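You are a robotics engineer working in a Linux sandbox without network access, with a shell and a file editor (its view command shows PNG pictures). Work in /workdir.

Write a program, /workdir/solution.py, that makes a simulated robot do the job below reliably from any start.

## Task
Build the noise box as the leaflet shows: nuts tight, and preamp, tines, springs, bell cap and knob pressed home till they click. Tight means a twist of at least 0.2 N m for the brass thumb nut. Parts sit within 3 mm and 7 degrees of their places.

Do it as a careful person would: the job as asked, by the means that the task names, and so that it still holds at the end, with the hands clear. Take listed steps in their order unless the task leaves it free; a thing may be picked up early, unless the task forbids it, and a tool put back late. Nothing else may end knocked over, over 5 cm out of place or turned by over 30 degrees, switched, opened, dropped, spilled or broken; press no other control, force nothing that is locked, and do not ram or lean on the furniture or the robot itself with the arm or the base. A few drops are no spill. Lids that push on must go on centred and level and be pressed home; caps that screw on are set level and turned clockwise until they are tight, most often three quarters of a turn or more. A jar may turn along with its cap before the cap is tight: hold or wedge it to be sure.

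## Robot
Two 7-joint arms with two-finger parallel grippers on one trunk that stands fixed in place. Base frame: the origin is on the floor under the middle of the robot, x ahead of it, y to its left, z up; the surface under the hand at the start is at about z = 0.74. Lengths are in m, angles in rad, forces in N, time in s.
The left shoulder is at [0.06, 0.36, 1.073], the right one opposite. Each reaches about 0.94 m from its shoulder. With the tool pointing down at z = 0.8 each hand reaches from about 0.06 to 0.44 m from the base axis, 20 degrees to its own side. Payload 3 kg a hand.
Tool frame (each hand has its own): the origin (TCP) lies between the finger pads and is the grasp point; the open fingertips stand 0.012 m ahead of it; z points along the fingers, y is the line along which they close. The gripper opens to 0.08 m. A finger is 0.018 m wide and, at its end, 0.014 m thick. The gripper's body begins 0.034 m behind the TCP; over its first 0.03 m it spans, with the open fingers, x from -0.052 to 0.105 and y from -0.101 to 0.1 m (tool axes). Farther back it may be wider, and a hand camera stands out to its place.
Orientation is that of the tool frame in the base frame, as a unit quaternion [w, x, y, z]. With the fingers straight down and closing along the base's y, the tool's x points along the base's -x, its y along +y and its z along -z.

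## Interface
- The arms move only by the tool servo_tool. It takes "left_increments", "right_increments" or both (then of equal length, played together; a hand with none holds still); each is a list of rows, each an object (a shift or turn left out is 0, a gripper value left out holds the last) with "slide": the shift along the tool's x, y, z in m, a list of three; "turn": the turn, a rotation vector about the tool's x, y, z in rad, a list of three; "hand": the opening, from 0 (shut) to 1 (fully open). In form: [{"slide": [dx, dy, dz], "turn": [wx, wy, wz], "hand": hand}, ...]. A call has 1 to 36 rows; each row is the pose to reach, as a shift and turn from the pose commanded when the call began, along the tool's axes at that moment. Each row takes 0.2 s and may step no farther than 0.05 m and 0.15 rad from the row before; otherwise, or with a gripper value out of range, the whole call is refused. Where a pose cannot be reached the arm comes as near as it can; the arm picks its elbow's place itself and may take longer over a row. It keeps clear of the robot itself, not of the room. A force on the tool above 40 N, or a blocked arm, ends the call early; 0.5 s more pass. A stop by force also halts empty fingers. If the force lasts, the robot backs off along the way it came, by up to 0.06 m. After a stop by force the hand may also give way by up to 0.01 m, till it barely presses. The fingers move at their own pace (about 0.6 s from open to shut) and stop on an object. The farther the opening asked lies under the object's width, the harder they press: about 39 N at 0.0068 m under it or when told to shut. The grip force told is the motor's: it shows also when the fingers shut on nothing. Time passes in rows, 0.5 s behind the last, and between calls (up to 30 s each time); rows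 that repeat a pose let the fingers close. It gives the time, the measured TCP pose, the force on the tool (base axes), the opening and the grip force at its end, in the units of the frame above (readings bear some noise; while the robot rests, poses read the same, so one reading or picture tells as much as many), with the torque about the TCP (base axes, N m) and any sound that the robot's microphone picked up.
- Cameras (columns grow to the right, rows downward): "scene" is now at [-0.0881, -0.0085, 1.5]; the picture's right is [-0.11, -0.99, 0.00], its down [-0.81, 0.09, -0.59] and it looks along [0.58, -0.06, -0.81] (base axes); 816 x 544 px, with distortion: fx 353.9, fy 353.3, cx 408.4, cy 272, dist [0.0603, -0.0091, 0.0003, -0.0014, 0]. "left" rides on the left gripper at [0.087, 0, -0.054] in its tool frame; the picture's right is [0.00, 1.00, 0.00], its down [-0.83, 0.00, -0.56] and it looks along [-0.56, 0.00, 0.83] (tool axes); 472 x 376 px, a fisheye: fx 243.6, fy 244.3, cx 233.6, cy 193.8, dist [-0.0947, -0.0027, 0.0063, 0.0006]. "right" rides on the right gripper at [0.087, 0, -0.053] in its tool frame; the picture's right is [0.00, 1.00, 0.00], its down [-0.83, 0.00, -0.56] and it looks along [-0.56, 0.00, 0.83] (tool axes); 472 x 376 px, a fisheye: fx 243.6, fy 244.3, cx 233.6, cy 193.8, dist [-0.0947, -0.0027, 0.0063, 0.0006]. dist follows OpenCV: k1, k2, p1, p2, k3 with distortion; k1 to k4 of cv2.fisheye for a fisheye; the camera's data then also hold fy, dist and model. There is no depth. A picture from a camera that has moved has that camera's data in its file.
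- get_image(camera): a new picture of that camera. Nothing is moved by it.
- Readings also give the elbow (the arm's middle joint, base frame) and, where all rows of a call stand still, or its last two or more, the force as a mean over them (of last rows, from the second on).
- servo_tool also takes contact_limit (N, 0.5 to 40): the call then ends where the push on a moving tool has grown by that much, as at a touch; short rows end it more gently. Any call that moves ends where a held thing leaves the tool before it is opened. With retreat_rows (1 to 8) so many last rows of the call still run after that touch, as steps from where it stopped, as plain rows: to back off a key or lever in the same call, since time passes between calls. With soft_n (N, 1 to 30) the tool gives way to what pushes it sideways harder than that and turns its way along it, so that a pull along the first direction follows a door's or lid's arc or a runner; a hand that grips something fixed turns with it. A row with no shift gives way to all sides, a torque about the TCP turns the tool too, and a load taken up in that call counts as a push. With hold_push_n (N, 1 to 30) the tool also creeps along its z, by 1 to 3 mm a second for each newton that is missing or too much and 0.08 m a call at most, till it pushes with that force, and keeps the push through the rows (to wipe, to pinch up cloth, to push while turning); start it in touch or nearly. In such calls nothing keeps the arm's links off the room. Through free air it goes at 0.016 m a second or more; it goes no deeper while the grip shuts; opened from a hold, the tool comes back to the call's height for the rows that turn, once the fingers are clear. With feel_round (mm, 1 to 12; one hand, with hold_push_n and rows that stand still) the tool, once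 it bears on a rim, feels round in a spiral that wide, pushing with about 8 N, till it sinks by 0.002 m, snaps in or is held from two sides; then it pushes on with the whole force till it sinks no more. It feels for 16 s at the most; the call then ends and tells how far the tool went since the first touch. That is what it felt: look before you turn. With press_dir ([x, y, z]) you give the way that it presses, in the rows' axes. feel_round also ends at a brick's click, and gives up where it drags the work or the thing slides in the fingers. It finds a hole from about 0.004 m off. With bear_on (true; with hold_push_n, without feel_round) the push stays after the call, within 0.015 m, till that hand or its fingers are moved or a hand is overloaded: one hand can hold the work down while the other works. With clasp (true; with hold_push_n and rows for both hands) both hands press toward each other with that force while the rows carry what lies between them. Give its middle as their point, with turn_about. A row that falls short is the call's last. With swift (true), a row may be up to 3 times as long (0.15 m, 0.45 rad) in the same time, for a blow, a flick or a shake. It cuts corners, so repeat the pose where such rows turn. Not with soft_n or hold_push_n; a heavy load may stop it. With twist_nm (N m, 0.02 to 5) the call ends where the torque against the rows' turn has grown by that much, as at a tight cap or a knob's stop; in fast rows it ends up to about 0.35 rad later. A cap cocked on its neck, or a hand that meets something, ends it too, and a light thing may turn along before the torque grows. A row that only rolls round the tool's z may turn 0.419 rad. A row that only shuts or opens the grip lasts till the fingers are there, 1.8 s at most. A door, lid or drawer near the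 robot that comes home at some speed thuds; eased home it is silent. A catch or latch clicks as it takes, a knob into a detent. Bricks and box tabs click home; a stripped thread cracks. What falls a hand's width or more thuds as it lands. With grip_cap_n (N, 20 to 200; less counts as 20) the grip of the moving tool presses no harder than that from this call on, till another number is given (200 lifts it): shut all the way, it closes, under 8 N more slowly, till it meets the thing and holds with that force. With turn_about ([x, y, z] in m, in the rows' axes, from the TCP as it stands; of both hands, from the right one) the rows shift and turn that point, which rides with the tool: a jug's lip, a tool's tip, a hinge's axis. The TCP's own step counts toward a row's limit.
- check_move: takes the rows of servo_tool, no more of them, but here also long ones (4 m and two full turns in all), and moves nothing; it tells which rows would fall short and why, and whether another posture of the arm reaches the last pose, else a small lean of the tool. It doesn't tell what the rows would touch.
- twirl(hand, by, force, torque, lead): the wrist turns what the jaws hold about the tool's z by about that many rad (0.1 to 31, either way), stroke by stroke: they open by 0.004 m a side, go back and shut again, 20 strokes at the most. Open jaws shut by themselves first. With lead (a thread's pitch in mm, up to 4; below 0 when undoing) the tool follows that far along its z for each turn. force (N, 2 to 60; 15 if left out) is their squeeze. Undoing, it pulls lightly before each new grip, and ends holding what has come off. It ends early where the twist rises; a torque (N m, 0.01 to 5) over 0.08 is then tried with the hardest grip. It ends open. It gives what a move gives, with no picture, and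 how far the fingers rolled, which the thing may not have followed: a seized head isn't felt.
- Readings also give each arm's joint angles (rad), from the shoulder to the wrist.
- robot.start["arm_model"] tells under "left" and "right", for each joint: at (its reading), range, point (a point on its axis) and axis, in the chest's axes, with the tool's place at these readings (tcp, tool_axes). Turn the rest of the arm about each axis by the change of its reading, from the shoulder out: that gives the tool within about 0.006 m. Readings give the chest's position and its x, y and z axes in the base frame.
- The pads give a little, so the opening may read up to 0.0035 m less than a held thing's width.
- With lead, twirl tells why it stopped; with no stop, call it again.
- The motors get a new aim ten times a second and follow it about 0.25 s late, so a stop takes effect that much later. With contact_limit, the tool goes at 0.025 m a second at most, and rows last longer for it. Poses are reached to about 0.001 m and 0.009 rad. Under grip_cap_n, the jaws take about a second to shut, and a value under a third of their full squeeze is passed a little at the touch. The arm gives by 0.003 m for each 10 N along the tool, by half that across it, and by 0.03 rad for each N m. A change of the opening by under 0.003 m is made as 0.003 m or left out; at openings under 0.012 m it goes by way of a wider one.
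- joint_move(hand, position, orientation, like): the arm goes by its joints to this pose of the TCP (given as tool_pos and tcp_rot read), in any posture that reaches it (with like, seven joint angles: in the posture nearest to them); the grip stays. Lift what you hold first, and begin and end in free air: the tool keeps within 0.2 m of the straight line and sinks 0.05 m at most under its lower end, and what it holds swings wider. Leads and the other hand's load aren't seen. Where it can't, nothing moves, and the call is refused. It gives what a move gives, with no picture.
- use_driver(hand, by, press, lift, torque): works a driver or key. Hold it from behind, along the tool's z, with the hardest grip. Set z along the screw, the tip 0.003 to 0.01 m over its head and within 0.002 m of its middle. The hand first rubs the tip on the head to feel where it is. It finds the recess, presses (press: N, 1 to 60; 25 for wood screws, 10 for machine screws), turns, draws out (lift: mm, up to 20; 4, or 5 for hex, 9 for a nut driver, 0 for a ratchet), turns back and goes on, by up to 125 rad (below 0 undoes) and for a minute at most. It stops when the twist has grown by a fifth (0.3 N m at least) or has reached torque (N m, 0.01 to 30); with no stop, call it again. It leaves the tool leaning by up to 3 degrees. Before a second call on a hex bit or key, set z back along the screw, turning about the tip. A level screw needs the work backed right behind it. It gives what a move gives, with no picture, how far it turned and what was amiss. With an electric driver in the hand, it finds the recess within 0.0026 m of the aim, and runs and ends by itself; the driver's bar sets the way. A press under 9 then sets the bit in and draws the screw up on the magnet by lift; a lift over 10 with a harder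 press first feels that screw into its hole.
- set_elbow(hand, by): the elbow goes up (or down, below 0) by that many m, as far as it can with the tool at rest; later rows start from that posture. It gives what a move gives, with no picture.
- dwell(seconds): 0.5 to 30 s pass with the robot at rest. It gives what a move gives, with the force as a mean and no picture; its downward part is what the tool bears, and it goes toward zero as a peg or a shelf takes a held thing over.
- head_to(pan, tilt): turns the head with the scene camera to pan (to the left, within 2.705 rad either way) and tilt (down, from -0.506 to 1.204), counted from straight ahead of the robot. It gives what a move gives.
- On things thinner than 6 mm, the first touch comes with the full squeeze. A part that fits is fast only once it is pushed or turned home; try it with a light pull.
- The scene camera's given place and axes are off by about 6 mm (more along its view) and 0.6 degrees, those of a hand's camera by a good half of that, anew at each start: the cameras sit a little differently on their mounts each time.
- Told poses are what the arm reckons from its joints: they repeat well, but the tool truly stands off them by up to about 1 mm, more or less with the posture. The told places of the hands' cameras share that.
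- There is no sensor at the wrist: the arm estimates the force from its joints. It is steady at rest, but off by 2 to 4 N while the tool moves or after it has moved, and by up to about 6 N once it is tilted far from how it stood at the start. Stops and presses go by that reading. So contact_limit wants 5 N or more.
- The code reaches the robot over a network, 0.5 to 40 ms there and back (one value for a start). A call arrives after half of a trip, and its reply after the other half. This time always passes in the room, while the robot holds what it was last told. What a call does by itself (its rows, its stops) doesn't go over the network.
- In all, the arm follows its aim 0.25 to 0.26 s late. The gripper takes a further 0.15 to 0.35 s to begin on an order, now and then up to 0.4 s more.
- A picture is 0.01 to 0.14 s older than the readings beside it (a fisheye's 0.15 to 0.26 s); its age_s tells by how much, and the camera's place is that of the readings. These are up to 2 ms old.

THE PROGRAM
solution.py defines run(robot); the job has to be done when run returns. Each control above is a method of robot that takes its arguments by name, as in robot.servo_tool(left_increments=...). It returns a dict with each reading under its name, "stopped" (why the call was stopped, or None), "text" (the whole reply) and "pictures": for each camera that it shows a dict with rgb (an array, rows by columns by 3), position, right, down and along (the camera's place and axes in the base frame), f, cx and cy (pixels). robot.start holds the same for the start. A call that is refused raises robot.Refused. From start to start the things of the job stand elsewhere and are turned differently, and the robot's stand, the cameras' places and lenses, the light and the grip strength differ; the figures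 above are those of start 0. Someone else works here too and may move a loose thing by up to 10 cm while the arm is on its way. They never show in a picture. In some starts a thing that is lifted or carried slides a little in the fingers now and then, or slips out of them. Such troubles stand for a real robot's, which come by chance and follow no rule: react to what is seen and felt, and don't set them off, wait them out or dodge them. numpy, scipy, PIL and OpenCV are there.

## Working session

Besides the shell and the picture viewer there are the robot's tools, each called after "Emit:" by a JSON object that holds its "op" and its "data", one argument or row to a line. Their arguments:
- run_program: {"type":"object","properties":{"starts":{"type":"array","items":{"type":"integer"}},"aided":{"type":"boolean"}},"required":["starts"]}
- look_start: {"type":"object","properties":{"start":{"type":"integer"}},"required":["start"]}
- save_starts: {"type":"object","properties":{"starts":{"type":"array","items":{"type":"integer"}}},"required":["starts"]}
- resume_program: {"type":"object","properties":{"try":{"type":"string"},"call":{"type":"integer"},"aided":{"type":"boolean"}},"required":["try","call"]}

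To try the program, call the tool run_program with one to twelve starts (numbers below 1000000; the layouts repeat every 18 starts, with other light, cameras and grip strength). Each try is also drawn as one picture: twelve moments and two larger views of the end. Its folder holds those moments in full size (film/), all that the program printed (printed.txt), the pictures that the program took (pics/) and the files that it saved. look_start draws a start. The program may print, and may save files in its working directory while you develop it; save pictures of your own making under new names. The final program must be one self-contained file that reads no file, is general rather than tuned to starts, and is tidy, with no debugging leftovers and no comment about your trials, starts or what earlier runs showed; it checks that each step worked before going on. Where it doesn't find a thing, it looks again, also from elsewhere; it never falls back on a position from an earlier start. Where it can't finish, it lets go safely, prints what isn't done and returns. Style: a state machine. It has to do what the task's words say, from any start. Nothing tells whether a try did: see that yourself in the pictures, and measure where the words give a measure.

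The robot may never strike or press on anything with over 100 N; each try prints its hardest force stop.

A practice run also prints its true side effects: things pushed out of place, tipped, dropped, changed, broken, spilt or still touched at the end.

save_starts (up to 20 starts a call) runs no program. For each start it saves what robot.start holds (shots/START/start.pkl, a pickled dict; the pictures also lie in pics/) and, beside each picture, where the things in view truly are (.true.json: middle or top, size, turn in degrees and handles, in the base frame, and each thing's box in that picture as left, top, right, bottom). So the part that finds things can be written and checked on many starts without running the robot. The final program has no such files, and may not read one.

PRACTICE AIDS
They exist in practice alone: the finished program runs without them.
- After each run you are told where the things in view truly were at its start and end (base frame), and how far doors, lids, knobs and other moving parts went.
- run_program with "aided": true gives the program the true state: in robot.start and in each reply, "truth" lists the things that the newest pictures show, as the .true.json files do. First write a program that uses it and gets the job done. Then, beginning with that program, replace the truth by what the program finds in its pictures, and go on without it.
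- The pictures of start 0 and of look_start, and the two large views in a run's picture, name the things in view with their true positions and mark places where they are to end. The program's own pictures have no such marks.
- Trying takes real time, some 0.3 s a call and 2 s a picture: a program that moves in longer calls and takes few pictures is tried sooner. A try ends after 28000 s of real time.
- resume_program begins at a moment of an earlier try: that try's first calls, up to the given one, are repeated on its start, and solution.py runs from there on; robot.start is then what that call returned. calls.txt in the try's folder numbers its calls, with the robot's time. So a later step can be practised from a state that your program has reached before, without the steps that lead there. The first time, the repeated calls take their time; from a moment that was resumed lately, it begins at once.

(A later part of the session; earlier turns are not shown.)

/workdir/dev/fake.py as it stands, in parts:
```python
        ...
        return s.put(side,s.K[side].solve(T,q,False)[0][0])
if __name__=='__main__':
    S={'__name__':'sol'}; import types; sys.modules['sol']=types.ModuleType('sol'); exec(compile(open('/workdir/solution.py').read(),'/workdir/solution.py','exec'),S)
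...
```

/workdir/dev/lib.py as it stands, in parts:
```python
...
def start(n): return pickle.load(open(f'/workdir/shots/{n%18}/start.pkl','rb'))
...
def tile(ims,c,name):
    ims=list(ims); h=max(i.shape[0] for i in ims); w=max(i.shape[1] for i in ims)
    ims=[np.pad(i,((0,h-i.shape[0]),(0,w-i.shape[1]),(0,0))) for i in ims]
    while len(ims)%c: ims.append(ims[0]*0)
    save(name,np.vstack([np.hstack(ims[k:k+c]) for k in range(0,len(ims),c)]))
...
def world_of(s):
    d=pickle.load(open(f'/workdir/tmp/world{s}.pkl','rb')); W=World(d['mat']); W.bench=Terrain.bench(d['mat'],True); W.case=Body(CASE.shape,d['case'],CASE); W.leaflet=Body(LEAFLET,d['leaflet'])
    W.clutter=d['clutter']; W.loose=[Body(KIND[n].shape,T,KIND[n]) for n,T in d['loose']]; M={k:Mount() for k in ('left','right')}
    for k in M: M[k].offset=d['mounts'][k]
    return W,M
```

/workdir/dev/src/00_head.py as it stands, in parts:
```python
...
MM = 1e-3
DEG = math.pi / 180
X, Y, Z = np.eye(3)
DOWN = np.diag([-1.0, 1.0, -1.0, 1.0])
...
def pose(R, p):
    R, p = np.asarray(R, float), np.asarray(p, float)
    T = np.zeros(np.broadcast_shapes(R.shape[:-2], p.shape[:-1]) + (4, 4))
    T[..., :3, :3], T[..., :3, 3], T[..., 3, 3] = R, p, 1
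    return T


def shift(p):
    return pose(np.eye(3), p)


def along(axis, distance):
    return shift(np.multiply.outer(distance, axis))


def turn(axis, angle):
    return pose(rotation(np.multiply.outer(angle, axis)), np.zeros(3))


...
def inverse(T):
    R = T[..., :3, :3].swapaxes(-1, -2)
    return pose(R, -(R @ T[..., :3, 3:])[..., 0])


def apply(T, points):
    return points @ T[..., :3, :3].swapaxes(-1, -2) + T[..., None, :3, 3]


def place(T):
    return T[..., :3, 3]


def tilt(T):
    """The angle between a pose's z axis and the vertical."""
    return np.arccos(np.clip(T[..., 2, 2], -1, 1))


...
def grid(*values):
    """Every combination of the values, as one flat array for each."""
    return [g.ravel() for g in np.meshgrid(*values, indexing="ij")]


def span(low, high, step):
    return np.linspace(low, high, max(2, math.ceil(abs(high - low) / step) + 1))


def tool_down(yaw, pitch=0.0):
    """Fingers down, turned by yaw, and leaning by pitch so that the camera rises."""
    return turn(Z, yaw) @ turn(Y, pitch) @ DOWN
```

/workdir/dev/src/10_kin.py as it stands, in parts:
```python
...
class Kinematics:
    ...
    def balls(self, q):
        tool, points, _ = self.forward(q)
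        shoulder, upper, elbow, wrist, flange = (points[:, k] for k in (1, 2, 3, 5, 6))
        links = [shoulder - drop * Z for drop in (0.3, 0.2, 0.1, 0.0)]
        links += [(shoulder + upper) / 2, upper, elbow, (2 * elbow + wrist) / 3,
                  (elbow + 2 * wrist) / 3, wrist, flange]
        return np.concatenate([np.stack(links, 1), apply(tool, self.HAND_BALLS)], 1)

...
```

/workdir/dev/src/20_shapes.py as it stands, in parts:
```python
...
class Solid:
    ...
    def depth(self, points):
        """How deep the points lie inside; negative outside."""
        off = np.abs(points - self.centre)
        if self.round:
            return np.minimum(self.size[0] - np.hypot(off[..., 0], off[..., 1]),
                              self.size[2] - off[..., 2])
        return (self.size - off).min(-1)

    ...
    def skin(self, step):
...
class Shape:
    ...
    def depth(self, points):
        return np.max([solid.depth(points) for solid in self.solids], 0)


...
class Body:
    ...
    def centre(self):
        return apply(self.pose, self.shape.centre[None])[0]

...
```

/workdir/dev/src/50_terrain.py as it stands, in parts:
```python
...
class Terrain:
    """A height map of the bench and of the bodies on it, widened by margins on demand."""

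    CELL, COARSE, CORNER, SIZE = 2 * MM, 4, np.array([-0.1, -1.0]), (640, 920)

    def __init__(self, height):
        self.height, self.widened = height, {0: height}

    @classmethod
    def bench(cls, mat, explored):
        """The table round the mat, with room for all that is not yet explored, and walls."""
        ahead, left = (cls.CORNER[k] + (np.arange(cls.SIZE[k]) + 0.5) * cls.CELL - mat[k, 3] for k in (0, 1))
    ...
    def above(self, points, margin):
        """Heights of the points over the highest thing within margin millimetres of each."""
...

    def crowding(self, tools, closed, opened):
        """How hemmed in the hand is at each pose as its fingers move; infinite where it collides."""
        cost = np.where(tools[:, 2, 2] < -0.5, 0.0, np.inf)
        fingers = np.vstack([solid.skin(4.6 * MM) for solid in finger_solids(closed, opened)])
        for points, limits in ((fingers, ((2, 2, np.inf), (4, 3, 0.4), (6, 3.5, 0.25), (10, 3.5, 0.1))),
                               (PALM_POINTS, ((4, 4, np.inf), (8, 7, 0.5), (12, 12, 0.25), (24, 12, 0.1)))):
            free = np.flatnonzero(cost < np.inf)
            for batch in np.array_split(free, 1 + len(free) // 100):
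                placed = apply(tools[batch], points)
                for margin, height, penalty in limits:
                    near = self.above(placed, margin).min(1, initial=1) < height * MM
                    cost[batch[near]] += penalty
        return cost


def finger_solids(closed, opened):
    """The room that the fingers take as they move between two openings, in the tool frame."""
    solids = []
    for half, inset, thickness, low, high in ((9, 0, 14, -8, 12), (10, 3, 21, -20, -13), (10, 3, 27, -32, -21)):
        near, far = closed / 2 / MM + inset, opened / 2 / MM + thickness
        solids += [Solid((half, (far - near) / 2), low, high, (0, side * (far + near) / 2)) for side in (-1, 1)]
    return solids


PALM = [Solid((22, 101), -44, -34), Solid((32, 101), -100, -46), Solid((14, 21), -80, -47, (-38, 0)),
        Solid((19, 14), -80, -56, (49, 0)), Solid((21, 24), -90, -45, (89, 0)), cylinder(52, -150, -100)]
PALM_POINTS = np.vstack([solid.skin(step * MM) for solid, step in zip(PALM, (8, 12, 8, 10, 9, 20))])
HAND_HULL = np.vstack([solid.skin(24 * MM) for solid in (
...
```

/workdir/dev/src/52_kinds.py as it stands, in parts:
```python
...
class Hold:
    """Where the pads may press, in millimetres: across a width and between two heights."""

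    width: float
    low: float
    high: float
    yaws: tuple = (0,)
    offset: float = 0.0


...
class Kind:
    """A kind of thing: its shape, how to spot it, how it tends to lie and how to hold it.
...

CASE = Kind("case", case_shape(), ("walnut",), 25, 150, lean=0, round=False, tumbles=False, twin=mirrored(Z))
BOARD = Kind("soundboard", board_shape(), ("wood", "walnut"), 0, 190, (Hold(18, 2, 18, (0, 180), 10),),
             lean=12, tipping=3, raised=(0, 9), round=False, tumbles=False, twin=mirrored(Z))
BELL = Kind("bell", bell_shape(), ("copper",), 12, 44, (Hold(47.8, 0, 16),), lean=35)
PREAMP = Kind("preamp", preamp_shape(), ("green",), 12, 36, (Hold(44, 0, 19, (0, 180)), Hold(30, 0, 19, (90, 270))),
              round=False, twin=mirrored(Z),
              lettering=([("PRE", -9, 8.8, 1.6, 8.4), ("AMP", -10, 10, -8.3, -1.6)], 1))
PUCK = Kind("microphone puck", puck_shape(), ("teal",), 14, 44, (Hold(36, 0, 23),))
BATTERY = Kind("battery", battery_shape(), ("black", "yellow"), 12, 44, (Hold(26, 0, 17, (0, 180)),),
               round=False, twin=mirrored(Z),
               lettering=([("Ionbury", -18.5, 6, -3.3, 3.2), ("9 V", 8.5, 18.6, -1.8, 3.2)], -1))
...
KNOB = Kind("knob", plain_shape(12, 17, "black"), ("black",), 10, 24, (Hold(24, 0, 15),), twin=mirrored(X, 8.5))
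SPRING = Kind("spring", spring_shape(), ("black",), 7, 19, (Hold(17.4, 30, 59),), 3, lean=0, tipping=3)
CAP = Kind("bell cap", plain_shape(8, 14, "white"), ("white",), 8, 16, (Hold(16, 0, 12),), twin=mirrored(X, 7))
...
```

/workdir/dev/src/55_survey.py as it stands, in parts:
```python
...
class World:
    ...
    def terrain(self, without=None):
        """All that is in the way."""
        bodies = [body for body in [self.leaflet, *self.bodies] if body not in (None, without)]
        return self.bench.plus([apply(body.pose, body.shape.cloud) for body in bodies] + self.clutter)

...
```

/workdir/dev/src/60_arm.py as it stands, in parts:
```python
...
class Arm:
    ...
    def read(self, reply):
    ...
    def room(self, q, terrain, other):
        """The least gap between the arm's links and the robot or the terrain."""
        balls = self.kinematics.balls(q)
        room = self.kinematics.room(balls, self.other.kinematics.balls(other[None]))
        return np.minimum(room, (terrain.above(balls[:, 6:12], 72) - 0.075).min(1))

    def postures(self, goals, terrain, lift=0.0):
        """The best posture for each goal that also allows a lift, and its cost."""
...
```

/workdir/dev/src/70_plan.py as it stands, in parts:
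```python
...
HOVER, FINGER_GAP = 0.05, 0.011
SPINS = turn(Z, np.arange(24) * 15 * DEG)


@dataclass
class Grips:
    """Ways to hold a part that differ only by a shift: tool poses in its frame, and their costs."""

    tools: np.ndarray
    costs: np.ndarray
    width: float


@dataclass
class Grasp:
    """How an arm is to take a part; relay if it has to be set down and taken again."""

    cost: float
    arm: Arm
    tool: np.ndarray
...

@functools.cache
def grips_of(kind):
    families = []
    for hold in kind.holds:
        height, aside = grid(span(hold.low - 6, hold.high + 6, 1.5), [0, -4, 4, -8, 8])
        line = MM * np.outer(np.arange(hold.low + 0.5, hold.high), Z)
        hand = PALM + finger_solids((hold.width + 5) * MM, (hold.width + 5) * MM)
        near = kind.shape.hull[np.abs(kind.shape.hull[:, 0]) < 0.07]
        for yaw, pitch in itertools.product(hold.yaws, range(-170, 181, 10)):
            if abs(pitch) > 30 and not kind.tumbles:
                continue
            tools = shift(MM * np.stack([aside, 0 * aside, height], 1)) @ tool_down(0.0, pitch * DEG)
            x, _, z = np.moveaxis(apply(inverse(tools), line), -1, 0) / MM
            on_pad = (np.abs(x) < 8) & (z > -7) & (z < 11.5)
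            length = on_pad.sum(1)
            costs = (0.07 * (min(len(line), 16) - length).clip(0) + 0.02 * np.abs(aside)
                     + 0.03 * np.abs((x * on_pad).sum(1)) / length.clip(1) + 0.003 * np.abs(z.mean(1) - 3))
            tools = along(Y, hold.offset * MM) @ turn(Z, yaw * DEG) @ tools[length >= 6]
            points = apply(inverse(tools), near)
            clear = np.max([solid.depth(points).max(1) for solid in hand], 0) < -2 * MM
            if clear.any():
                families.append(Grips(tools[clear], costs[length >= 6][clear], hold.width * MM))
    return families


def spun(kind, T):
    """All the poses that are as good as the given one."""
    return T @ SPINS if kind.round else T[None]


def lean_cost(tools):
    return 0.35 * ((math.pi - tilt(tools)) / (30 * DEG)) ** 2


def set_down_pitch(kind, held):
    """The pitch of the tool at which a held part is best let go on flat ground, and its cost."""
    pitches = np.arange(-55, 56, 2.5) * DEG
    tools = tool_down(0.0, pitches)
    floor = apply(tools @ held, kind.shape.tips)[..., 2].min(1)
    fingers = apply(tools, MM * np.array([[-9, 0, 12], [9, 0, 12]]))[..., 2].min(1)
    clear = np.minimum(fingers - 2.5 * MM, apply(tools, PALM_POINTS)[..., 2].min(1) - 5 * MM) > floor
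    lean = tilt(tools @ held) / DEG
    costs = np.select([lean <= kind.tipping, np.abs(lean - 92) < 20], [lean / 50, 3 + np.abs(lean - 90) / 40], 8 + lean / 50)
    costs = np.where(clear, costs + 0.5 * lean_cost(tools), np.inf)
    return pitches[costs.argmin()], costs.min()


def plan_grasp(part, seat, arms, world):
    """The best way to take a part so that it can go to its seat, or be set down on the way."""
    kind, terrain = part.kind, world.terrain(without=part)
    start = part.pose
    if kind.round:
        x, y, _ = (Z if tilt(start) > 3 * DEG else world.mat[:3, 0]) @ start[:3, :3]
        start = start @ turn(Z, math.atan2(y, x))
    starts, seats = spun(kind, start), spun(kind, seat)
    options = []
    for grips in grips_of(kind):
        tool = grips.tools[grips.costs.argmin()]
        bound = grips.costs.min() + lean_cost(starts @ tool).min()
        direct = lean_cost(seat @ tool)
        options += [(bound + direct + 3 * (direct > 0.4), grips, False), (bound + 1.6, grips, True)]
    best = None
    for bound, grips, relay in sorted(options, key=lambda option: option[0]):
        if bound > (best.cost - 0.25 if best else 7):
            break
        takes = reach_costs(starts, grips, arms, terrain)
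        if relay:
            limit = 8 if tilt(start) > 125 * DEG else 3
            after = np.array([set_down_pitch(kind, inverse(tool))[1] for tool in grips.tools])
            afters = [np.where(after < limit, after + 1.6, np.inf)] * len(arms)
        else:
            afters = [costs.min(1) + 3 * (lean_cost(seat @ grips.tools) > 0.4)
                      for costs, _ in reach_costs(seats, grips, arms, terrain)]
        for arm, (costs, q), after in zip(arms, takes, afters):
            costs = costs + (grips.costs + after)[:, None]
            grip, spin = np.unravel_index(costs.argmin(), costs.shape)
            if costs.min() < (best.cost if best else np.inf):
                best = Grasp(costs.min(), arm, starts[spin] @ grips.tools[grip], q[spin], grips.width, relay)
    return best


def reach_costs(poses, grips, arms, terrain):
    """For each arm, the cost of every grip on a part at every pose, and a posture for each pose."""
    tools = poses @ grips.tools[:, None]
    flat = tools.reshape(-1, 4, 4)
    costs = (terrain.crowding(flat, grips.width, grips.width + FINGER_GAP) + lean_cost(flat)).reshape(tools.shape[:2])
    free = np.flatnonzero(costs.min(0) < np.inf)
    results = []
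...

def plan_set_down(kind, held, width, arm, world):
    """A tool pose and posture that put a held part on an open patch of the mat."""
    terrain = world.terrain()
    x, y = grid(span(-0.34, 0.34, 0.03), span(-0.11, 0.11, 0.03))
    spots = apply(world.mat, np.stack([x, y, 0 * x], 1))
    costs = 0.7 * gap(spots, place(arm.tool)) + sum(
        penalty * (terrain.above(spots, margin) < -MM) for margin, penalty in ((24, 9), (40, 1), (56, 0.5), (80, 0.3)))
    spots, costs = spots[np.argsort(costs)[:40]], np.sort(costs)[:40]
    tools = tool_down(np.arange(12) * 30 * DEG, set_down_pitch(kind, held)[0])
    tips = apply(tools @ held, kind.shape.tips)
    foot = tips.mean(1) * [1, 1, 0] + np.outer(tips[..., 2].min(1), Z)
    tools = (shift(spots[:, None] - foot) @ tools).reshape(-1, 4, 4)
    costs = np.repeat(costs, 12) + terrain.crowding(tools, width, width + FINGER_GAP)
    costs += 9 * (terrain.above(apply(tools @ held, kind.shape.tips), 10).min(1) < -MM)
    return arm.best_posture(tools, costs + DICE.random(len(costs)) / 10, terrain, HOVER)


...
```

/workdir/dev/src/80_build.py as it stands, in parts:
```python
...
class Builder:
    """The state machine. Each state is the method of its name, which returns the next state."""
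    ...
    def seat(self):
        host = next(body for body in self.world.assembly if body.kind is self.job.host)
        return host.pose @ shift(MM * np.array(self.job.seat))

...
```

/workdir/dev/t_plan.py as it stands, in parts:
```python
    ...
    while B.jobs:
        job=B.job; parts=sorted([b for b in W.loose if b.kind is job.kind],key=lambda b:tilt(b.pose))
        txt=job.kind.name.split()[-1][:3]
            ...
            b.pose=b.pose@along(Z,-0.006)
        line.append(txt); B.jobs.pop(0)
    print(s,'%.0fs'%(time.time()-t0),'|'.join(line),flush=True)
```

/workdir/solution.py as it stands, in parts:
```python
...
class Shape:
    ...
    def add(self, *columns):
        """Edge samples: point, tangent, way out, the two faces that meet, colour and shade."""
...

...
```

```bash
cd /workdir/dev; export OMP_NUM_THREADS=1 OPENBLAS_NUM_THREADS=1; cat > t_p2.py <<'E'
from lib import *
import time,cProfile,pstats
class R:
    class Refused(Exception): pass
    def __init__(s,n): s.start=start(n)
def why(ter,tool,w,o,frame):
    out=[]
    for nm,pts,m,h in (('fing',np.vstack([s.skin(4.6*MM) for s in finger_solids(w,o)]),2,2),('palm',PALM_POINTS,4,4)):
        P=apply(tool,pts); a=ter.above(P,m); i=a.argmin(); out.append('%s %.1f tool%s case%s'%(nm,a[i]*1e3,(pts[i]*1e3).round(0),(apply(inverse(frame),P[i:i+1])[0]*1e3).round(0)))
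    return ' | '.join(out)
W,M=world_of(108); B=Builder(R(108)); B.world=W
p=[b for b in W.loose if b.kind is BATTERY][0]; ter=W.terrain(without=p); seat=B.seat
for h in (12,15,17,19): print(h,why(ter,seat@along(Z,h*MM)@DOWN,.026,.037,W.case.pose))
p=[b for b in W.loose if b.kind is SPRING and tilt(b.pose)>1][0]; ter=W.terrain(without=p); st=p.pose
x,y,_=Z@st[:3,:3]; st=st@turn(Z,math.atan2(y,x)); S=spun(SPRING,st)
print(place(inverse(W.case.pose)@st)*1e3, (inverse(W.case.pose)@st)[:3,2])
for g in grips_of(SPRING):
    tl=S@g.tools[:,None]; c=ter.crowding(tl.reshape(-1,4,4),g.width,g.width+FINGER_GAP).reshape(tl.shape[:2]); pitch=math.atan2(-g.tools[0][0,2],-g.tools[0][2,2])/DEG
    i,j=np.unravel_index(c.argmin(),c.shape); sd=[set_down_pitch(SPRING,inverse(t)) for t in g.tools]
    if (180-tilt(tl[0])/DEG).min()<60: print('%.0f'%pitch,len(c),np.isfinite(c).sum(),c.min(),'g%.2f'%g.costs[i],(place(g.tools[i])*1e3).round(0),'lean %.0f'%(180-tilt(tl[i,j])/DEG),'sd %.0f %.1f best %.1f'%(sd[i][0]/DEG,sd[i][1],min(s[1] for s in sd)))
E
python3 t_p2.py | cut -c1-170
```

```text
12 fing -5.0 tool[ 5. 13. 12.] case[54. 27. 10.] | palm -0.0 tool[  7. -54. -34.] case[ 51. -40.  56.]
15 fing -2.0 tool[ 5. 13. 12.] case[54. 27. 13.] | palm 3.0 tool[  7. -54. -34.] case[ 51. -40.  59.]
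17 fing -0.0 tool[ 5. 13. 12.] case[54. 27. 15.] | palm 5.0 tool[  7. -54. -34.] case[ 51. -40.  61.]
19 fing 2.0 tool[ 5. 13. 12.] case[54. 27. 17.] | palm 7.0 tool[  7. -54. -34.] case[ 51. -40.  63.]
[137.266 169.921   0.52 ] [-0.769 -0.639 -0.009]
-150 14 0 inf g1.01 [ 4.  0. 27.] lean 119 sd -28 10.6 best 10.6
-140 32 0 inf g0.52 [ 0.  0. 28.] lean 129 sd -28 10.4 best 3.7
-130 64 0 inf g0.65 [ 0.  0. 28.] lean 139 sd -22 3.5 best 3.4
-120 90 0 inf g0.79 [-4.  0. 27.] lean 149 sd -20 3.3 best 3.2
-110 92 0 inf g0.97 [-8.  0. 25.] lean 159 sd -20 3.1 best 3.1
-100 94 0 inf g0.95 [-4.  0. 27.] lean 169 sd -5 3.1 best 3.0
-90 92 0 inf g0.85 [ 0.  0. 28.] lean 179 sd -15 3.4 best 3.0
-80 94 0 inf g0.97 [ 4.  0. 27.] lean 171 sd -30 9.2 best 3.0
-70 92 0 inf g0.95 [ 4.  0. 27.] lean 161 sd -30 9.0 best 3.1
-60 91 0 inf g0.64 [ 0.  0. 30.] lean 151 sd 15 3.4 best 3.2
-50 90 0 inf g0.83 [ 4.  0. 30.] lean 141 sd -32 8.6 best 0.5
-40 95 0 inf g0.53 [ 0.  0. 31.] lean 131 sd 35 3.6 best 0.3
40 95 0 inf g0.53 [ 0.  0. 31.] lean 51 sd 40 0.3 best 0.3
50 90 0 inf g0.83 [-4.  0. 30.] lean 41 sd 50 0.5 best 0.5
60 91 0 inf g0.64 [ 0.  0. 30.] lean 31 sd -15 3.4 best 3.2
70 92 0 inf g0.95 [-4.  0. 27.] lean 21 sd 52 8.9 best 3.1
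80 94 0 inf g0.97 [-4.  0. 27.] lean 11 sd 52 9.1 best 3.0
90 92 0 inf g0.85 [ 0.  0. 28.] lean 1 sd 15 3.4 best 3.0
100 94 0 inf g0.95 [ 4.  0. 27.] lean 9 sd 5 3.1 best 3.0
110 92 0 inf g0.97 [ 8.  0. 25.] lean 19 sd 20 3.1 best 3.1
120 90 0 inf g0.79 [ 4.  0. 27.] lean 29 sd 20 3.3 best 3.2
130 60 0 inf g0.65 [ 0.  0. 28.] lean 39 sd 22 3.5 best 3.3
140 32 0 inf g0.52 [ 0.  0. 28.] lean 49 sd 32 3.6 best 3.5
150 14 0 inf g1.01 [-4.  0. 27.] lean 59 sd 35 10.5 best 3.7
```

```bash
cd /workdir/dev; export OMP_NUM_THREADS=1 OPENBLAS_NUM_THREADS=1; cat > t_map.py <<'E'
from lib import *
def hmap(W,f=0.9,extra=()):
    ter=W.terrain(); x,y=np.meshgrid(np.arange(-.62,.64,.001/f),np.arange(.42,-.24,-.001/f)); P=apply(W.mat,np.dstack([x,y,0*x])); h=-ter.above(P,0)
    im=cv2.applyColorMap((np.sqrt(np.clip((h+.01)/.2,0,1))*255).astype(np.uint8),cv2.COLORMAP_TURBO)[...,::-1].copy()
    px=lambda p:tuple(int(v) for v in ((apply(inverse(W.mat),p[None])[0,:2]*[1,-1]+[.62,.42])*1000*f))
    for b in W.loose:
        if b.kind not in TINE: cv2.putText(im,b.kind.name.split()[-1][:3]+('%.0f'%(tilt(b.pose)/DEG))*bool(tilt(b.pose)>.1),np.add(px(b.centre),[-8,-10]),0,.35,(255,255,255),1,cv2.LINE_AA)
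    return im
if __name__=='__main__':
    ims=[]
    for s in sys.argv[1:]:
        im=hmap(world_of(int(s))[0],.5); cv2.putText(im,s,(5,15),0,.5,(255,255,255)); ims.append(im)
    tile(ims,3,'a.png')
E
python3 t_map.py 108 109 110 112 114 116 117 118 119 120 122 124
```

```text
(no output)
```

View /workdir/tmp/a.png

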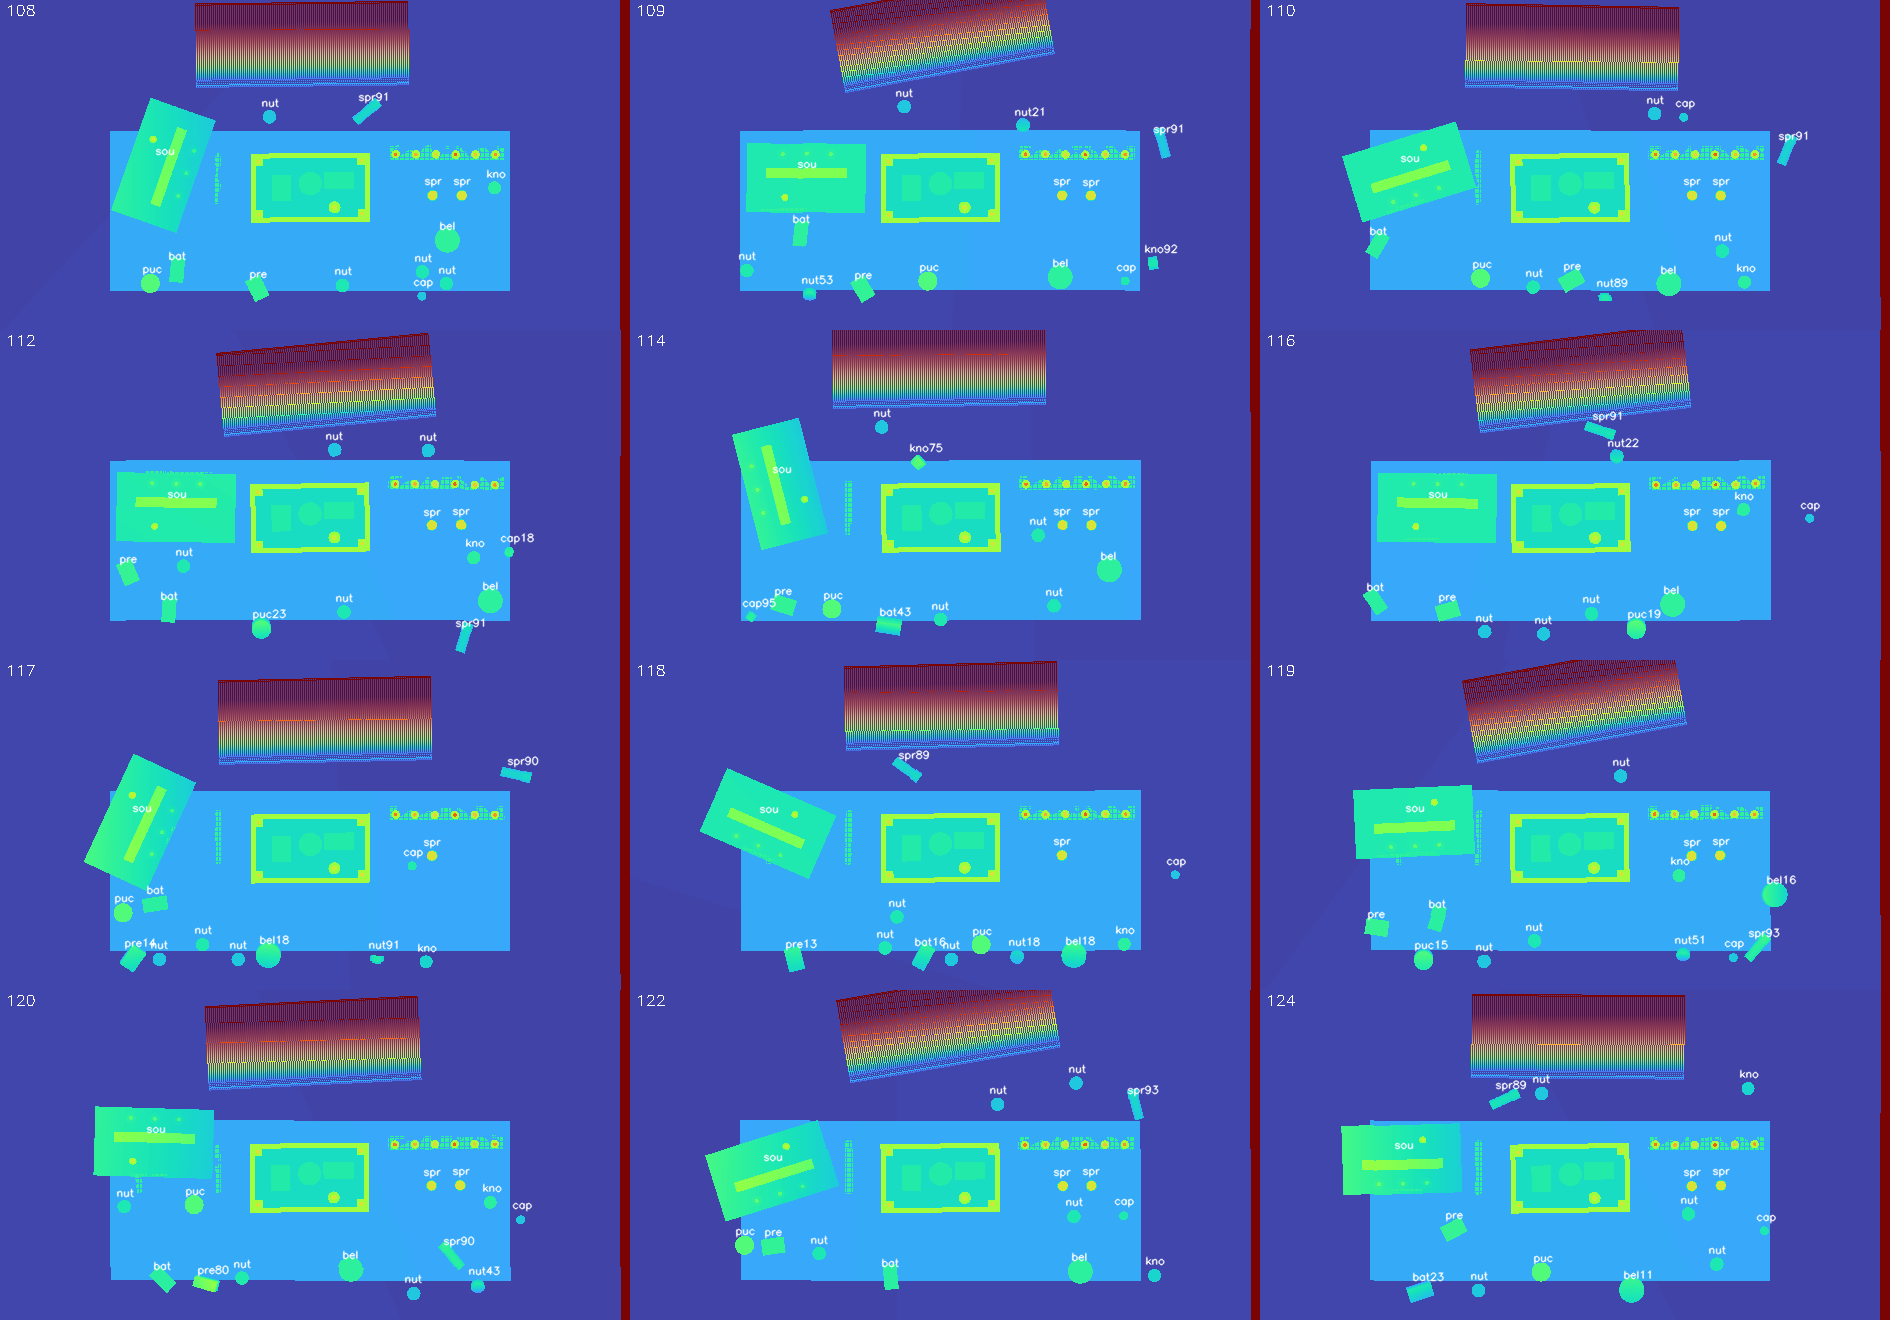

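```bash
cd /workdir/dev; export OMP_NUM_THREADS=1 OPENBLAS_NUM_THREADS=1; python3 - <<'E'
import re
def sub(f,a,b,n=1):
    s=open(f).read(); assert s.count(a)>=1,(f,a); open(f,'w').write(s.replace(a,b,n))
f='src/52_kinds.py'
sub(f,'''    """Where the pads may press, in millimetres: across a width and between two heights."""

    width: float
    low: float
    high: float
    yaws: tuple = (0,)
    offset: float = 0.0
''','''    """Where the pads may press, in millimetres: across a width along y, and between two heights.

    That holds in each of the frames, with the tool swung about y by up to sway degrees.
    """

    width: float
    low: float
    high: float
    frames: tuple = (np.eye(4),)
    sway: int = 180
''')
sub(f,'''CASE = Kind(''','''CROSSWISE, LENGTHWISE = (tuple(turn(Z, np.array([yaw, yaw + 180]) * DEG)) for yaw in (0, 90))
BY_THE_BRIDGE = Hold(18, 2, 18, tuple(along(Y, 10 * MM) @ CROSSWISE), 30)
END_TO_END = Hold(59, -8, 8, tuple(along(Z, 29.5 * MM) @ turn(X, 90 * DEG) @ CROSSWISE), 0)
CASE = Kind(''')
sub(f,'(Hold(18, 2, 18, (0, 180), 10),)','(BY_THE_BRIDGE,)')
sub(f,'(Hold(44, 0, 19, (0, 180)), Hold(30, 0, 19, (90, 270))),\n              round','\n              (Hold(44, 0, 19, CROSSWISE), Hold(30, 0, 19, LENGTHWISE)), round')
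sub(f,'36, \n','36,\n')
sub(f,' (Hold(26, 0, 17, (0, 180)),),\n               round','\n               (Hold(26, 0, 17, CROSSWISE), Hold(47.6, 0, 17, LENGTHWISE)), round')
sub(f,'(Hold(17.4, 30, 59),), 3','(Hold(17.4, 30, 59), END_TO_END), 3')
f='src/50_terrain.py'
s=open(f).read(); a=s.index('    def crowding'); b=s.index('def finger_solids')
s=s[:a]+'''    def under_balls(self, centres):
        """The gaps that balls of the size of the arm's links leave."""
        return np.minimum.reduce([self.above(centres, margin) - height * MM
                                  for margin, height in ((40, 75), (64, 63), (72, 39))])

    def crowding(self, tools, closed, opened):
        """How hemmed in the hand is at each pose as its fingers move; infinite where it collides."""
        cost = np.where(tools[:, 2, 2] < -0.5, 0.0, np.inf)
        fingers = np.vstack([solid.skin(7 * MM) for solid in finger_solids(closed, opened)])
        tests = ((fingers[fingers[:, 2] > 0.011], [(2, 2, np.inf)]), (PALM_POINTS[::11], [(4, 4, np.inf)]),
                 (fingers, [(2, 2, np.inf), (4, 3, 0.4), (6, 3.5, 0.25), (10, 3.5, 0.1)]),
                 (PALM_POINTS, [(4, 4, np.inf), (8, 7, 0.5), (12, 12, 0.25), (24, 12, 0.1)]))
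        for points, limits in tests:
            free = np.flatnonzero(cost < np.inf)
            for batch in np.array_split(free, 1 + len(free) * len(points) // 50000):
                placed = apply(tools[batch].astype(np.float32), points.astype(np.float32))
                for margin, height, penalty in reversed(limits):
                    near = self.above(placed, margin).min(1, initial=1) < height * MM
                    batch, placed = batch[near], placed[near]
                    cost[batch] += penalty
        return cost


'''+s[b:]
s=s.replace('np.array([-0.1, -1.0]), (640','(-0.1, -1.0), (640').replace("(8, 12, 8, 10, 9, 20)","(10, 14, 10, 10, 10, 22)")
open(f,'w').write(s)
sub('src/60_arm.py','(terrain.above(balls[:, 6:12], 72) - 0.075).min(1)','terrain.under_balls(balls[:, 6:11]).min(1)')
f='src/70_plan.py'
s=open(f).read(); a=s.index('@dataclass\nclass Grips'); b=s.index('@dataclass\nclass Grasp')
s=s[:a]+'''@dataclass
class Grips:
    """Ways to hold a part that differ only by a shift: tool poses in its frame, and their costs."""

    kind: Kind
    tools: np.ndarray
    costs: np.ndarray
    width: float

    @functools.cached_property
    def set_down_costs(self):
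        return np.array([set_down_pitch(self.kind, held)[1] for held in inverse(self.tools)])


'''+s[b:]
a=s.index('@functools.cache\ndef grips_of'); b=s.index('def lean_cost')
s=s[:a]+'''@functools.cache
def grips_of(kind):
    families = []
    for hold in kind.holds:
        height, aside = grid(span(hold.low - 6, hold.high + 6, 2), [0, -3.5, 3.5, -6.5, 6.5, -9, 9])
        line = MM * np.outer(np.arange(hold.low + 0.5, hold.high), Z)
        hand = PALM + finger_solids((hold.width + 5) * MM, (hold.width + 5) * MM)
        near = kind.shape.hull[np.abs(kind.shape.hull[:, 0]) < 0.07]
        for frame, pitch in itertools.product(hold.frames, range(-hold.sway, min(hold.sway + 1, 180), 10)):
            tools = shift(MM * np.stack([aside, 0 * aside, height], 1)) @ tool_down(0.0, pitch * DEG)
            x, _, z = np.moveaxis(apply(inverse(tools), line), -1, 0) / MM
            on_pad = (np.abs(x) < 8) & (z > -7) & (z < 11.5)
            length = on_pad.sum(1)
            costs = (0.07 * (min(len(line), 16) - length).clip(0) + 0.02 * np.abs(aside)
                     + 0.03 * np.abs((x * on_pad).sum(1)) / length.clip(1) + 0.003 * np.abs(z.mean(1) - 3))
            tools, costs = frame @ tools[length >= 6], costs[length >= 6]
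            points = apply(inverse(tools), near)
            clear = np.max([solid.depth(points).max(1) for solid in hand], 0) < -2 * MM
            if clear.any():
                families.append(Grips(kind, tools[clear], costs[clear], hold.width * MM))
    return families


def spun(kind, T, step=15):
    """Poses that are as good as the given one."""
    return T @ turn(Z, np.arange(0, 360, step) * DEG) if kind.round else T[None]


'''+s[b:]
s=s.replace("SPINS = turn(Z, np.arange(24) * 15 * DEG)\n","")
s=s.replace("apply(tools, PALM_POINTS)[..., 2].min(1) - 5 * MM","(tools[:, 2, :3] @ PALM_POINTS.T).min(1) - 5 * MM")
a=s.index('def plan_grasp'); b=s.index('def plan_set_down')
s=s[:a]+'''def plan_grasp(part, seat, arms, world):
    """The best way to take a part so that it can go to its seat, or be set down on the way."""
    kind, terrain, start = part.kind, world.terrain(without=part), part.pose
    if kind.round:
        x, y, _ = (Z if tilt(start) > 3 * DEG else world.mat[:3, 0]) @ start[:3, :3]
        start = start @ turn(Z, math.atan2(y, x))
    detour, options = 1.6 if tilt(start) > 30 * DEG else 3.5, []
    for grips, step in itertools.product(grips_of(kind), (15, 3) if kind.round else (360,)):
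        starts = spun(kind, start, step)
        starts = starts[tilt(starts @ grips.tools[0]) > 120 * DEG]
        if len(starts):
            bound = grips.costs.min() + lean_cost(starts @ grips.tools[0]).min() + 1.2 * (step == 3)
            direct = lean_cost(seat @ grips.tools[0])
            options += [(bound + direct + 3 * (direct > 0.4), grips, starts, False), (bound + detour, grips, starts, True)]
    best = Grasp(13.0, None, None, None, 0.0, False)
    for bound, grips, starts, relay in sorted(options, key=lambda option: option[0]):
        if bound > best.cost - 0.25:
            break
        spare = best.cost - bound + grips.costs.min() - grips.costs
        if relay:
            afters = [grips.set_down_costs + detour] * len(arms)
            spare = spare - grips.set_down_costs
        takes = reach_costs(starts, grips, spare, arms, terrain)
        if not relay:
            spare = np.where(np.min([costs.min(1) for costs, _ in takes], 0) < np.inf, spare, 0)
            afters = [costs.min(1) + 3 * (lean_cost(seat @ grips.tools) > 0.4)
                      for costs, _ in reach_costs(spun(kind, seat, 20), grips, spare, arms, terrain)]
        for arm, (costs, q), after in zip(arms, takes, afters):
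            costs = costs + (grips.costs + after)[:, None]
            grip, spin = np.unravel_index(costs.argmin(), costs.shape)
            if costs.min() < best.cost:
                best = Grasp(costs.min(), arm, starts[spin] @ grips.tools[grip], q[spin], grips.width, relay)
    return best if best.arm else None


def reach_costs(poses, grips, spare, arms, terrain):
    """For each arm, the cost of the grips with some to spare at every pose, and a posture for each pose."""
    tools, costs = poses @ grips.tools[:, None], np.full((len(spare), len(poses)), np.inf)
    wanted = tools[spare > 0].reshape(-1, 4, 4)
    costs[spare > 0] = (terrain.crowding(wanted, grips.width, grips.width + FINGER_GAP)
                        + lean_cost(wanted)).reshape(-1, len(poses))
    free = np.flatnonzero(costs.min(0) < np.inf)
    results = []
    for arm in arms:
        q, strain = np.zeros((len(poses), 7)), np.full(len(poses), np.inf)
        if len(free):
            q[free], strain[free] = arm.postures(tools[costs[:, free].argmin(0), free], terrain, HOVER)
        results.append((costs + strain, q))
    return results


'''+s[b:]
open(f,'w').write(s)
E
sed -i "s/line.append(txt);/line.append(txt+('[%.0fs]'%(time.time()-t1))*(time.time()-t1>4));/; s/job=B.job; parts/t1=time.time(); job=B.job; parts/" t_plan.py
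(python3 t_plan.py 108 110 > /tmp/o1 2>&1 &  python3 t_plan.py 112 116 > /tmp/o2 2>&1; wait); cat /tmp/o1 /tmp/o2
```

```text
108 47s bat r1.7(t0 l0/0)[6s]|pre l1.1[7s]|puc r0.6|sou r0.5[4s]|nut r0.8sr4.9|nut l0.6NOSWEEP|nut l0.7sl4.9|nut l0.3sr4.9|spr r0.3|spr r0.6|spr NONE t91 [ 0.63 -0.25  0.75]|tin r0.1|tin r0.7|tin r0.8|tin r0.7|tin r0.6|tin r0.6|bel l2.1(t0 l20/20)|kno r2.0(t0 l20/20)|cap l2.8(t0 l20/20)
110 26s bat l1.6(t0 l0/0)|pre r0.8|puc r0.6|sou l0.8|nut r0.5sl4.9|nut r0.5NOSWEEP|nut r1.3(t0 l10/10)sr4.9|nut l3.2(t89 l19/70)relay1.4sl4.9|spr r0.3|spr r0.5|spr r5.7(t91 l15/90)relay0.2|tin r0.1|tin r0.7|tin r0.6|tin r0.6|tin r0.6|tin r0.5|bel l1.9(t0 l20/20)|kno r1.6(t0 l20/20)|cap r4.0(t0 l0/0)relay0.2
112 53s bat r1.6(t0 l0/0)[6s]|pre r1.3(t0 l10/10)[7s]|puc r0.7|sou r0.4[4s]|nut r0.5sr4.9|nut NONE t0 [ 0.81 -0.42  0.75]NOSWEEP|nut NONE t0 [ 0.82 -0.24  0.75]sr4.9|nut r0.5sr4.9|spr r0.4|spr r0.4|spr r4.9(t91 l1/90)relay0.1|tin r0.1|tin r0.6|tin r0.8|tin r0.7|tin r0.6|tin r0.6|bel r1.9(t0 l20/20)[5s]|kno r1.4(t0 l20/20)|cap r1.5(t18 l12/30)
116 24s bat r1.6(t0 l0/0)|pre l1.0|puc l0.7|sou l0.3|nut l0.5sl4.9|nut r0.6sr1.0|nut r0.3sr4.9|nut r1.3(t22 l13/10)sl4.9|spr r0.3|spr r0.5|spr r7.5(t91 l18/90)relay0.3|tin r0.1|tin r0.7|tin r0.8|tin r0.5|tin r0.6|tin r0.6|bel l1.9(t0 l20/20)|kno r1.4(t0 l20/20)|cap r2.2(t0 l20/20)
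```

```bash
cd /workdir/dev; export OMP_NUM_THREADS=1 OPENBLAS_NUM_THREADS=1; cat > t_p2.py <<'E'
from lib import *
class R:
    class Refused(Exception): pass
    def __init__(s,n): s.start=start(n)
def why(ter,tool,w,o,frame):
    out=[]
    for nm,pts,m,h in (('fing',np.vstack([s.skin(4.6*MM) for s in finger_solids(w,o)]),2,2),('palm',PALM_POINTS,4,4)):
        P=apply(tool,pts); a=ter.above(P,m); i=a.argmin(); out.append('%s %.1f tool%s case%s'%(nm,a[i]*1e3,(pts[i]*1e3).round(0),(apply(inverse(frame),P[i:i+1])[0]*1e3).round(0)))
    return ' | '.join(out)
def setup(s,upto):
    W,M=world_of(s); B=Builder(R(s)); B.world=W
    for a in B.arms: a.q=a.parking
    while len(B.jobs)>len(JOBS)-upto:
        p=sorted([b for b in W.loose if b.kind is B.job.kind],key=lambda b:tilt(b.pose))[0]; W.loose.remove(p); W.fitted.append(Body(p.shape,B.seat,p.kind)); B.jobs.pop(0)
    return W,B
if __name__=='__main__':
    W,B=setup(110,5); ter=W.terrain(); print([(apply(inverse(W.case.pose),b.centre[None])[0]*1e3).round(0) for b in W.loose if b.kind in TINE[1:2]])
    for yaw in range(0,360,20):
        T=shift(place(B.seat)+10*MM*Z)@tool_down(yaw*DEG); print(yaw,ter.crowding(T[None],.025,.035),why(ter,T,.025,.035,W.case.pose))
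    W,B=setup(110,10); p=[b for b in W.loose if b.kind is SPRING][0]; ter=W.terrain(without=p); st=p.pose
    x,y,_=Z@st[:3,:3]; st=st@turn(Z,math.atan2(y,x)); S=spun(SPRING,st); print(place(inverse(W.case.pose)@st)*1e3, (inverse(W.case.pose)@st)[:3,2])
    for g in grips_of(SPRING):
        pitch=math.atan2(-g.tools[0][0,2],-g.tools[0][2,2])/DEG
        if 35<abs(pitch)<65:
            S2=S[tilt(S@g.tools[0])>120*DEG]; 
            if not len(S2): continue
            r=reach_costs(S2,g,np.ones(len(g.tools)),B.arms,ter); tl=S2@g.tools[:,None]; c=ter.crowding(tl.reshape(-1,4,4),g.width,g.width+FINGER_GAP).reshape(tl.shape[:2]); j=tilt(tl[0]).argmax(); i=tl[:,j,2,3].argmax()
            print('%.0f'%pitch,np.isfinite(c).sum(),c.min(),[x[0].min() for x in r],g.set_down_costs.min(),why(ter,tl[i,j],g.width,g.width+FINGER_GAP,W.case.pose))
E
python3 t_p2.py | cut -c1-190
```

```text
[array([171.,  65.,  55.])]
0 [inf] fing 4.0 tool[  9. -16.  12.] case[119.  44.  49.] | palm -12.7 tool[-13. -72. -34.] case[175.  65.  95.]
20 [inf] fing 4.0 tool[  9. -12.  12.] case[118.  49.  49.] | palm -12.7 tool[ 13. -72. -34.] case[175.  64.  95.]
40 [inf] fing 4.0 tool[  9. -12.  12.] case[118.  54.  49.] | palm -0.7 tool[ 32. -61. -46.] case[170.  67. 107.]
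60 [0.2] fing 4.0 tool[ 9. 28. 12.] case[97. 25. 49.] | palm 32.0 tool[  4.  53. -34.] case[80.  5. 95.]
80 [inf] fing 4.0 tool[ 9. 28. 12.] case[107.  24.  49.] | palm -1.7 tool[ 68. -24. -45.] case[174.  64. 106.]
100 [inf] fing 4.0 tool[ 9. 32. 12.] case[117.  23.  49.] | palm -1.7 tool[ 68.  -5. -45.] case[169.  69. 106.]
120 [inf] fing 4.0 tool[-5. 32. 12.] case[115.  23.  49.] | palm -1.7 tool[ 68.  24. -45.] case[174.  65. 106.]
140 [0.2] fing 4.0 tool[-9. 28. 12.] case[118.  28.  49.] | palm 33.0 tool[  4.   5. -34.] case[110.  53.  95.]
160 [inf] fing 4.0 tool[-9. 20. 12.] case[119.  38.  49.] | palm -0.7 tool[ 32.  61. -46.] case[171.  62. 107.]
180 [inf] fing 4.0 tool[-9. 12. 12.] case[115.  44.  49.] | palm -12.7 tool[ 13.  72. -34.] case[175.  65.  95.]
200 [inf] fing 4.0 tool[-9. 12. 12.] case[118.  49.  49.] | palm -12.7 tool[-13.  72. -34.] case[175.  64.  95.]
220 [inf] fing 4.0 tool[-9. 12. 12.] case[118.  54.  49.] | palm -0.7 tool[-32.  61. -46.] case[170.  67. 107.]
240 [0.2] fing 4.0 tool[ -9. -28.  12.] case[97. 25. 49.] | palm 32.0 tool[ -4. -53. -34.] case[80.  5. 95.]
260 [0.45] fing 4.0 tool[ -9. -32.  12.] case[106.  20.  49.] | palm 32.0 tool[ 13. -53. -34.] case[80.  3. 95.]
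280 [0.2] fing 4.0 tool[ -9. -32.  12.] case[117.  23.  49.] | palm 33.0 tool[  16. -101.  -34.] case[103. -49.  95.]
300 [0.45] fing 4.0 tool[  5. -32.  12.] case[115.  23.  49.] | palm 33.0 tool[ -4.  -5. -34.] case[109.  51.  95.]
320 [0.2] fing 4.0 tool[  9. -28.  12.] case[118.  28.  49.] | palm 33.0 tool[ -4.  -5. -34.] case[110.  53.  95.]
340 [inf] fing 4.0 tool[  9. -20.  12.] case[119.  38.  49.] | palm -0.7 tool[-32. -61. -46.] case[171.  62. 107.]
[446.091  98.275  -0.815] [-0.385 -0.923 -0.012]
-60 0 inf [np.float64(inf), np.float64(inf)] 3.1750000000000003 fing 2.0 tool[ -9. -28.  12.] case[407.  78.  -7.] | palm -72.0 tool[-22. -56. -34.] case[369.  57.  26.]
-50 0 inf [np.float64(inf), np.float64(inf)] 0.4861111281865839 fing -0.7 tool[-10. -41. -21.] case[387.  63.  17.] | palm -72.8 tool[-13. -63. -34.] case[363.  61.  25.]
-40 0 inf [np.float64(inf), np.float64(inf)] 0.31111111111111084 fing -4.6 tool[-10. -41. -21.] case[386.  60.  13.] | palm -71.9 tool[ -4. -53. -34.] case[372.  59.  26.]
40 0 inf [np.float64(inf), np.float64(inf)] 0.31111111111111084 fing -4.6 tool[ 10.  41. -21.] case[386.  60.  13.] | palm -71.9 tool[  4.  53. -34.] case[372.  59.  26.]
50 0 inf [np.float64(inf), np.float64(inf)] 0.4861111281865839 fing -0.7 tool[ 10.  41. -21.] case[387.  63.  17.] | palm -72.8 tool[ 13.  63. -34.] case[363.  61.  25.]
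60 0 inf [np.float64(inf), np.float64(inf)] 3.209548611111112 fing 2.0 tool[  9. -28.  12.] case[459.  56.  -7.] | palm -72.0 tool[ 22.  56. -34.] case[369.  57.  26.]
```

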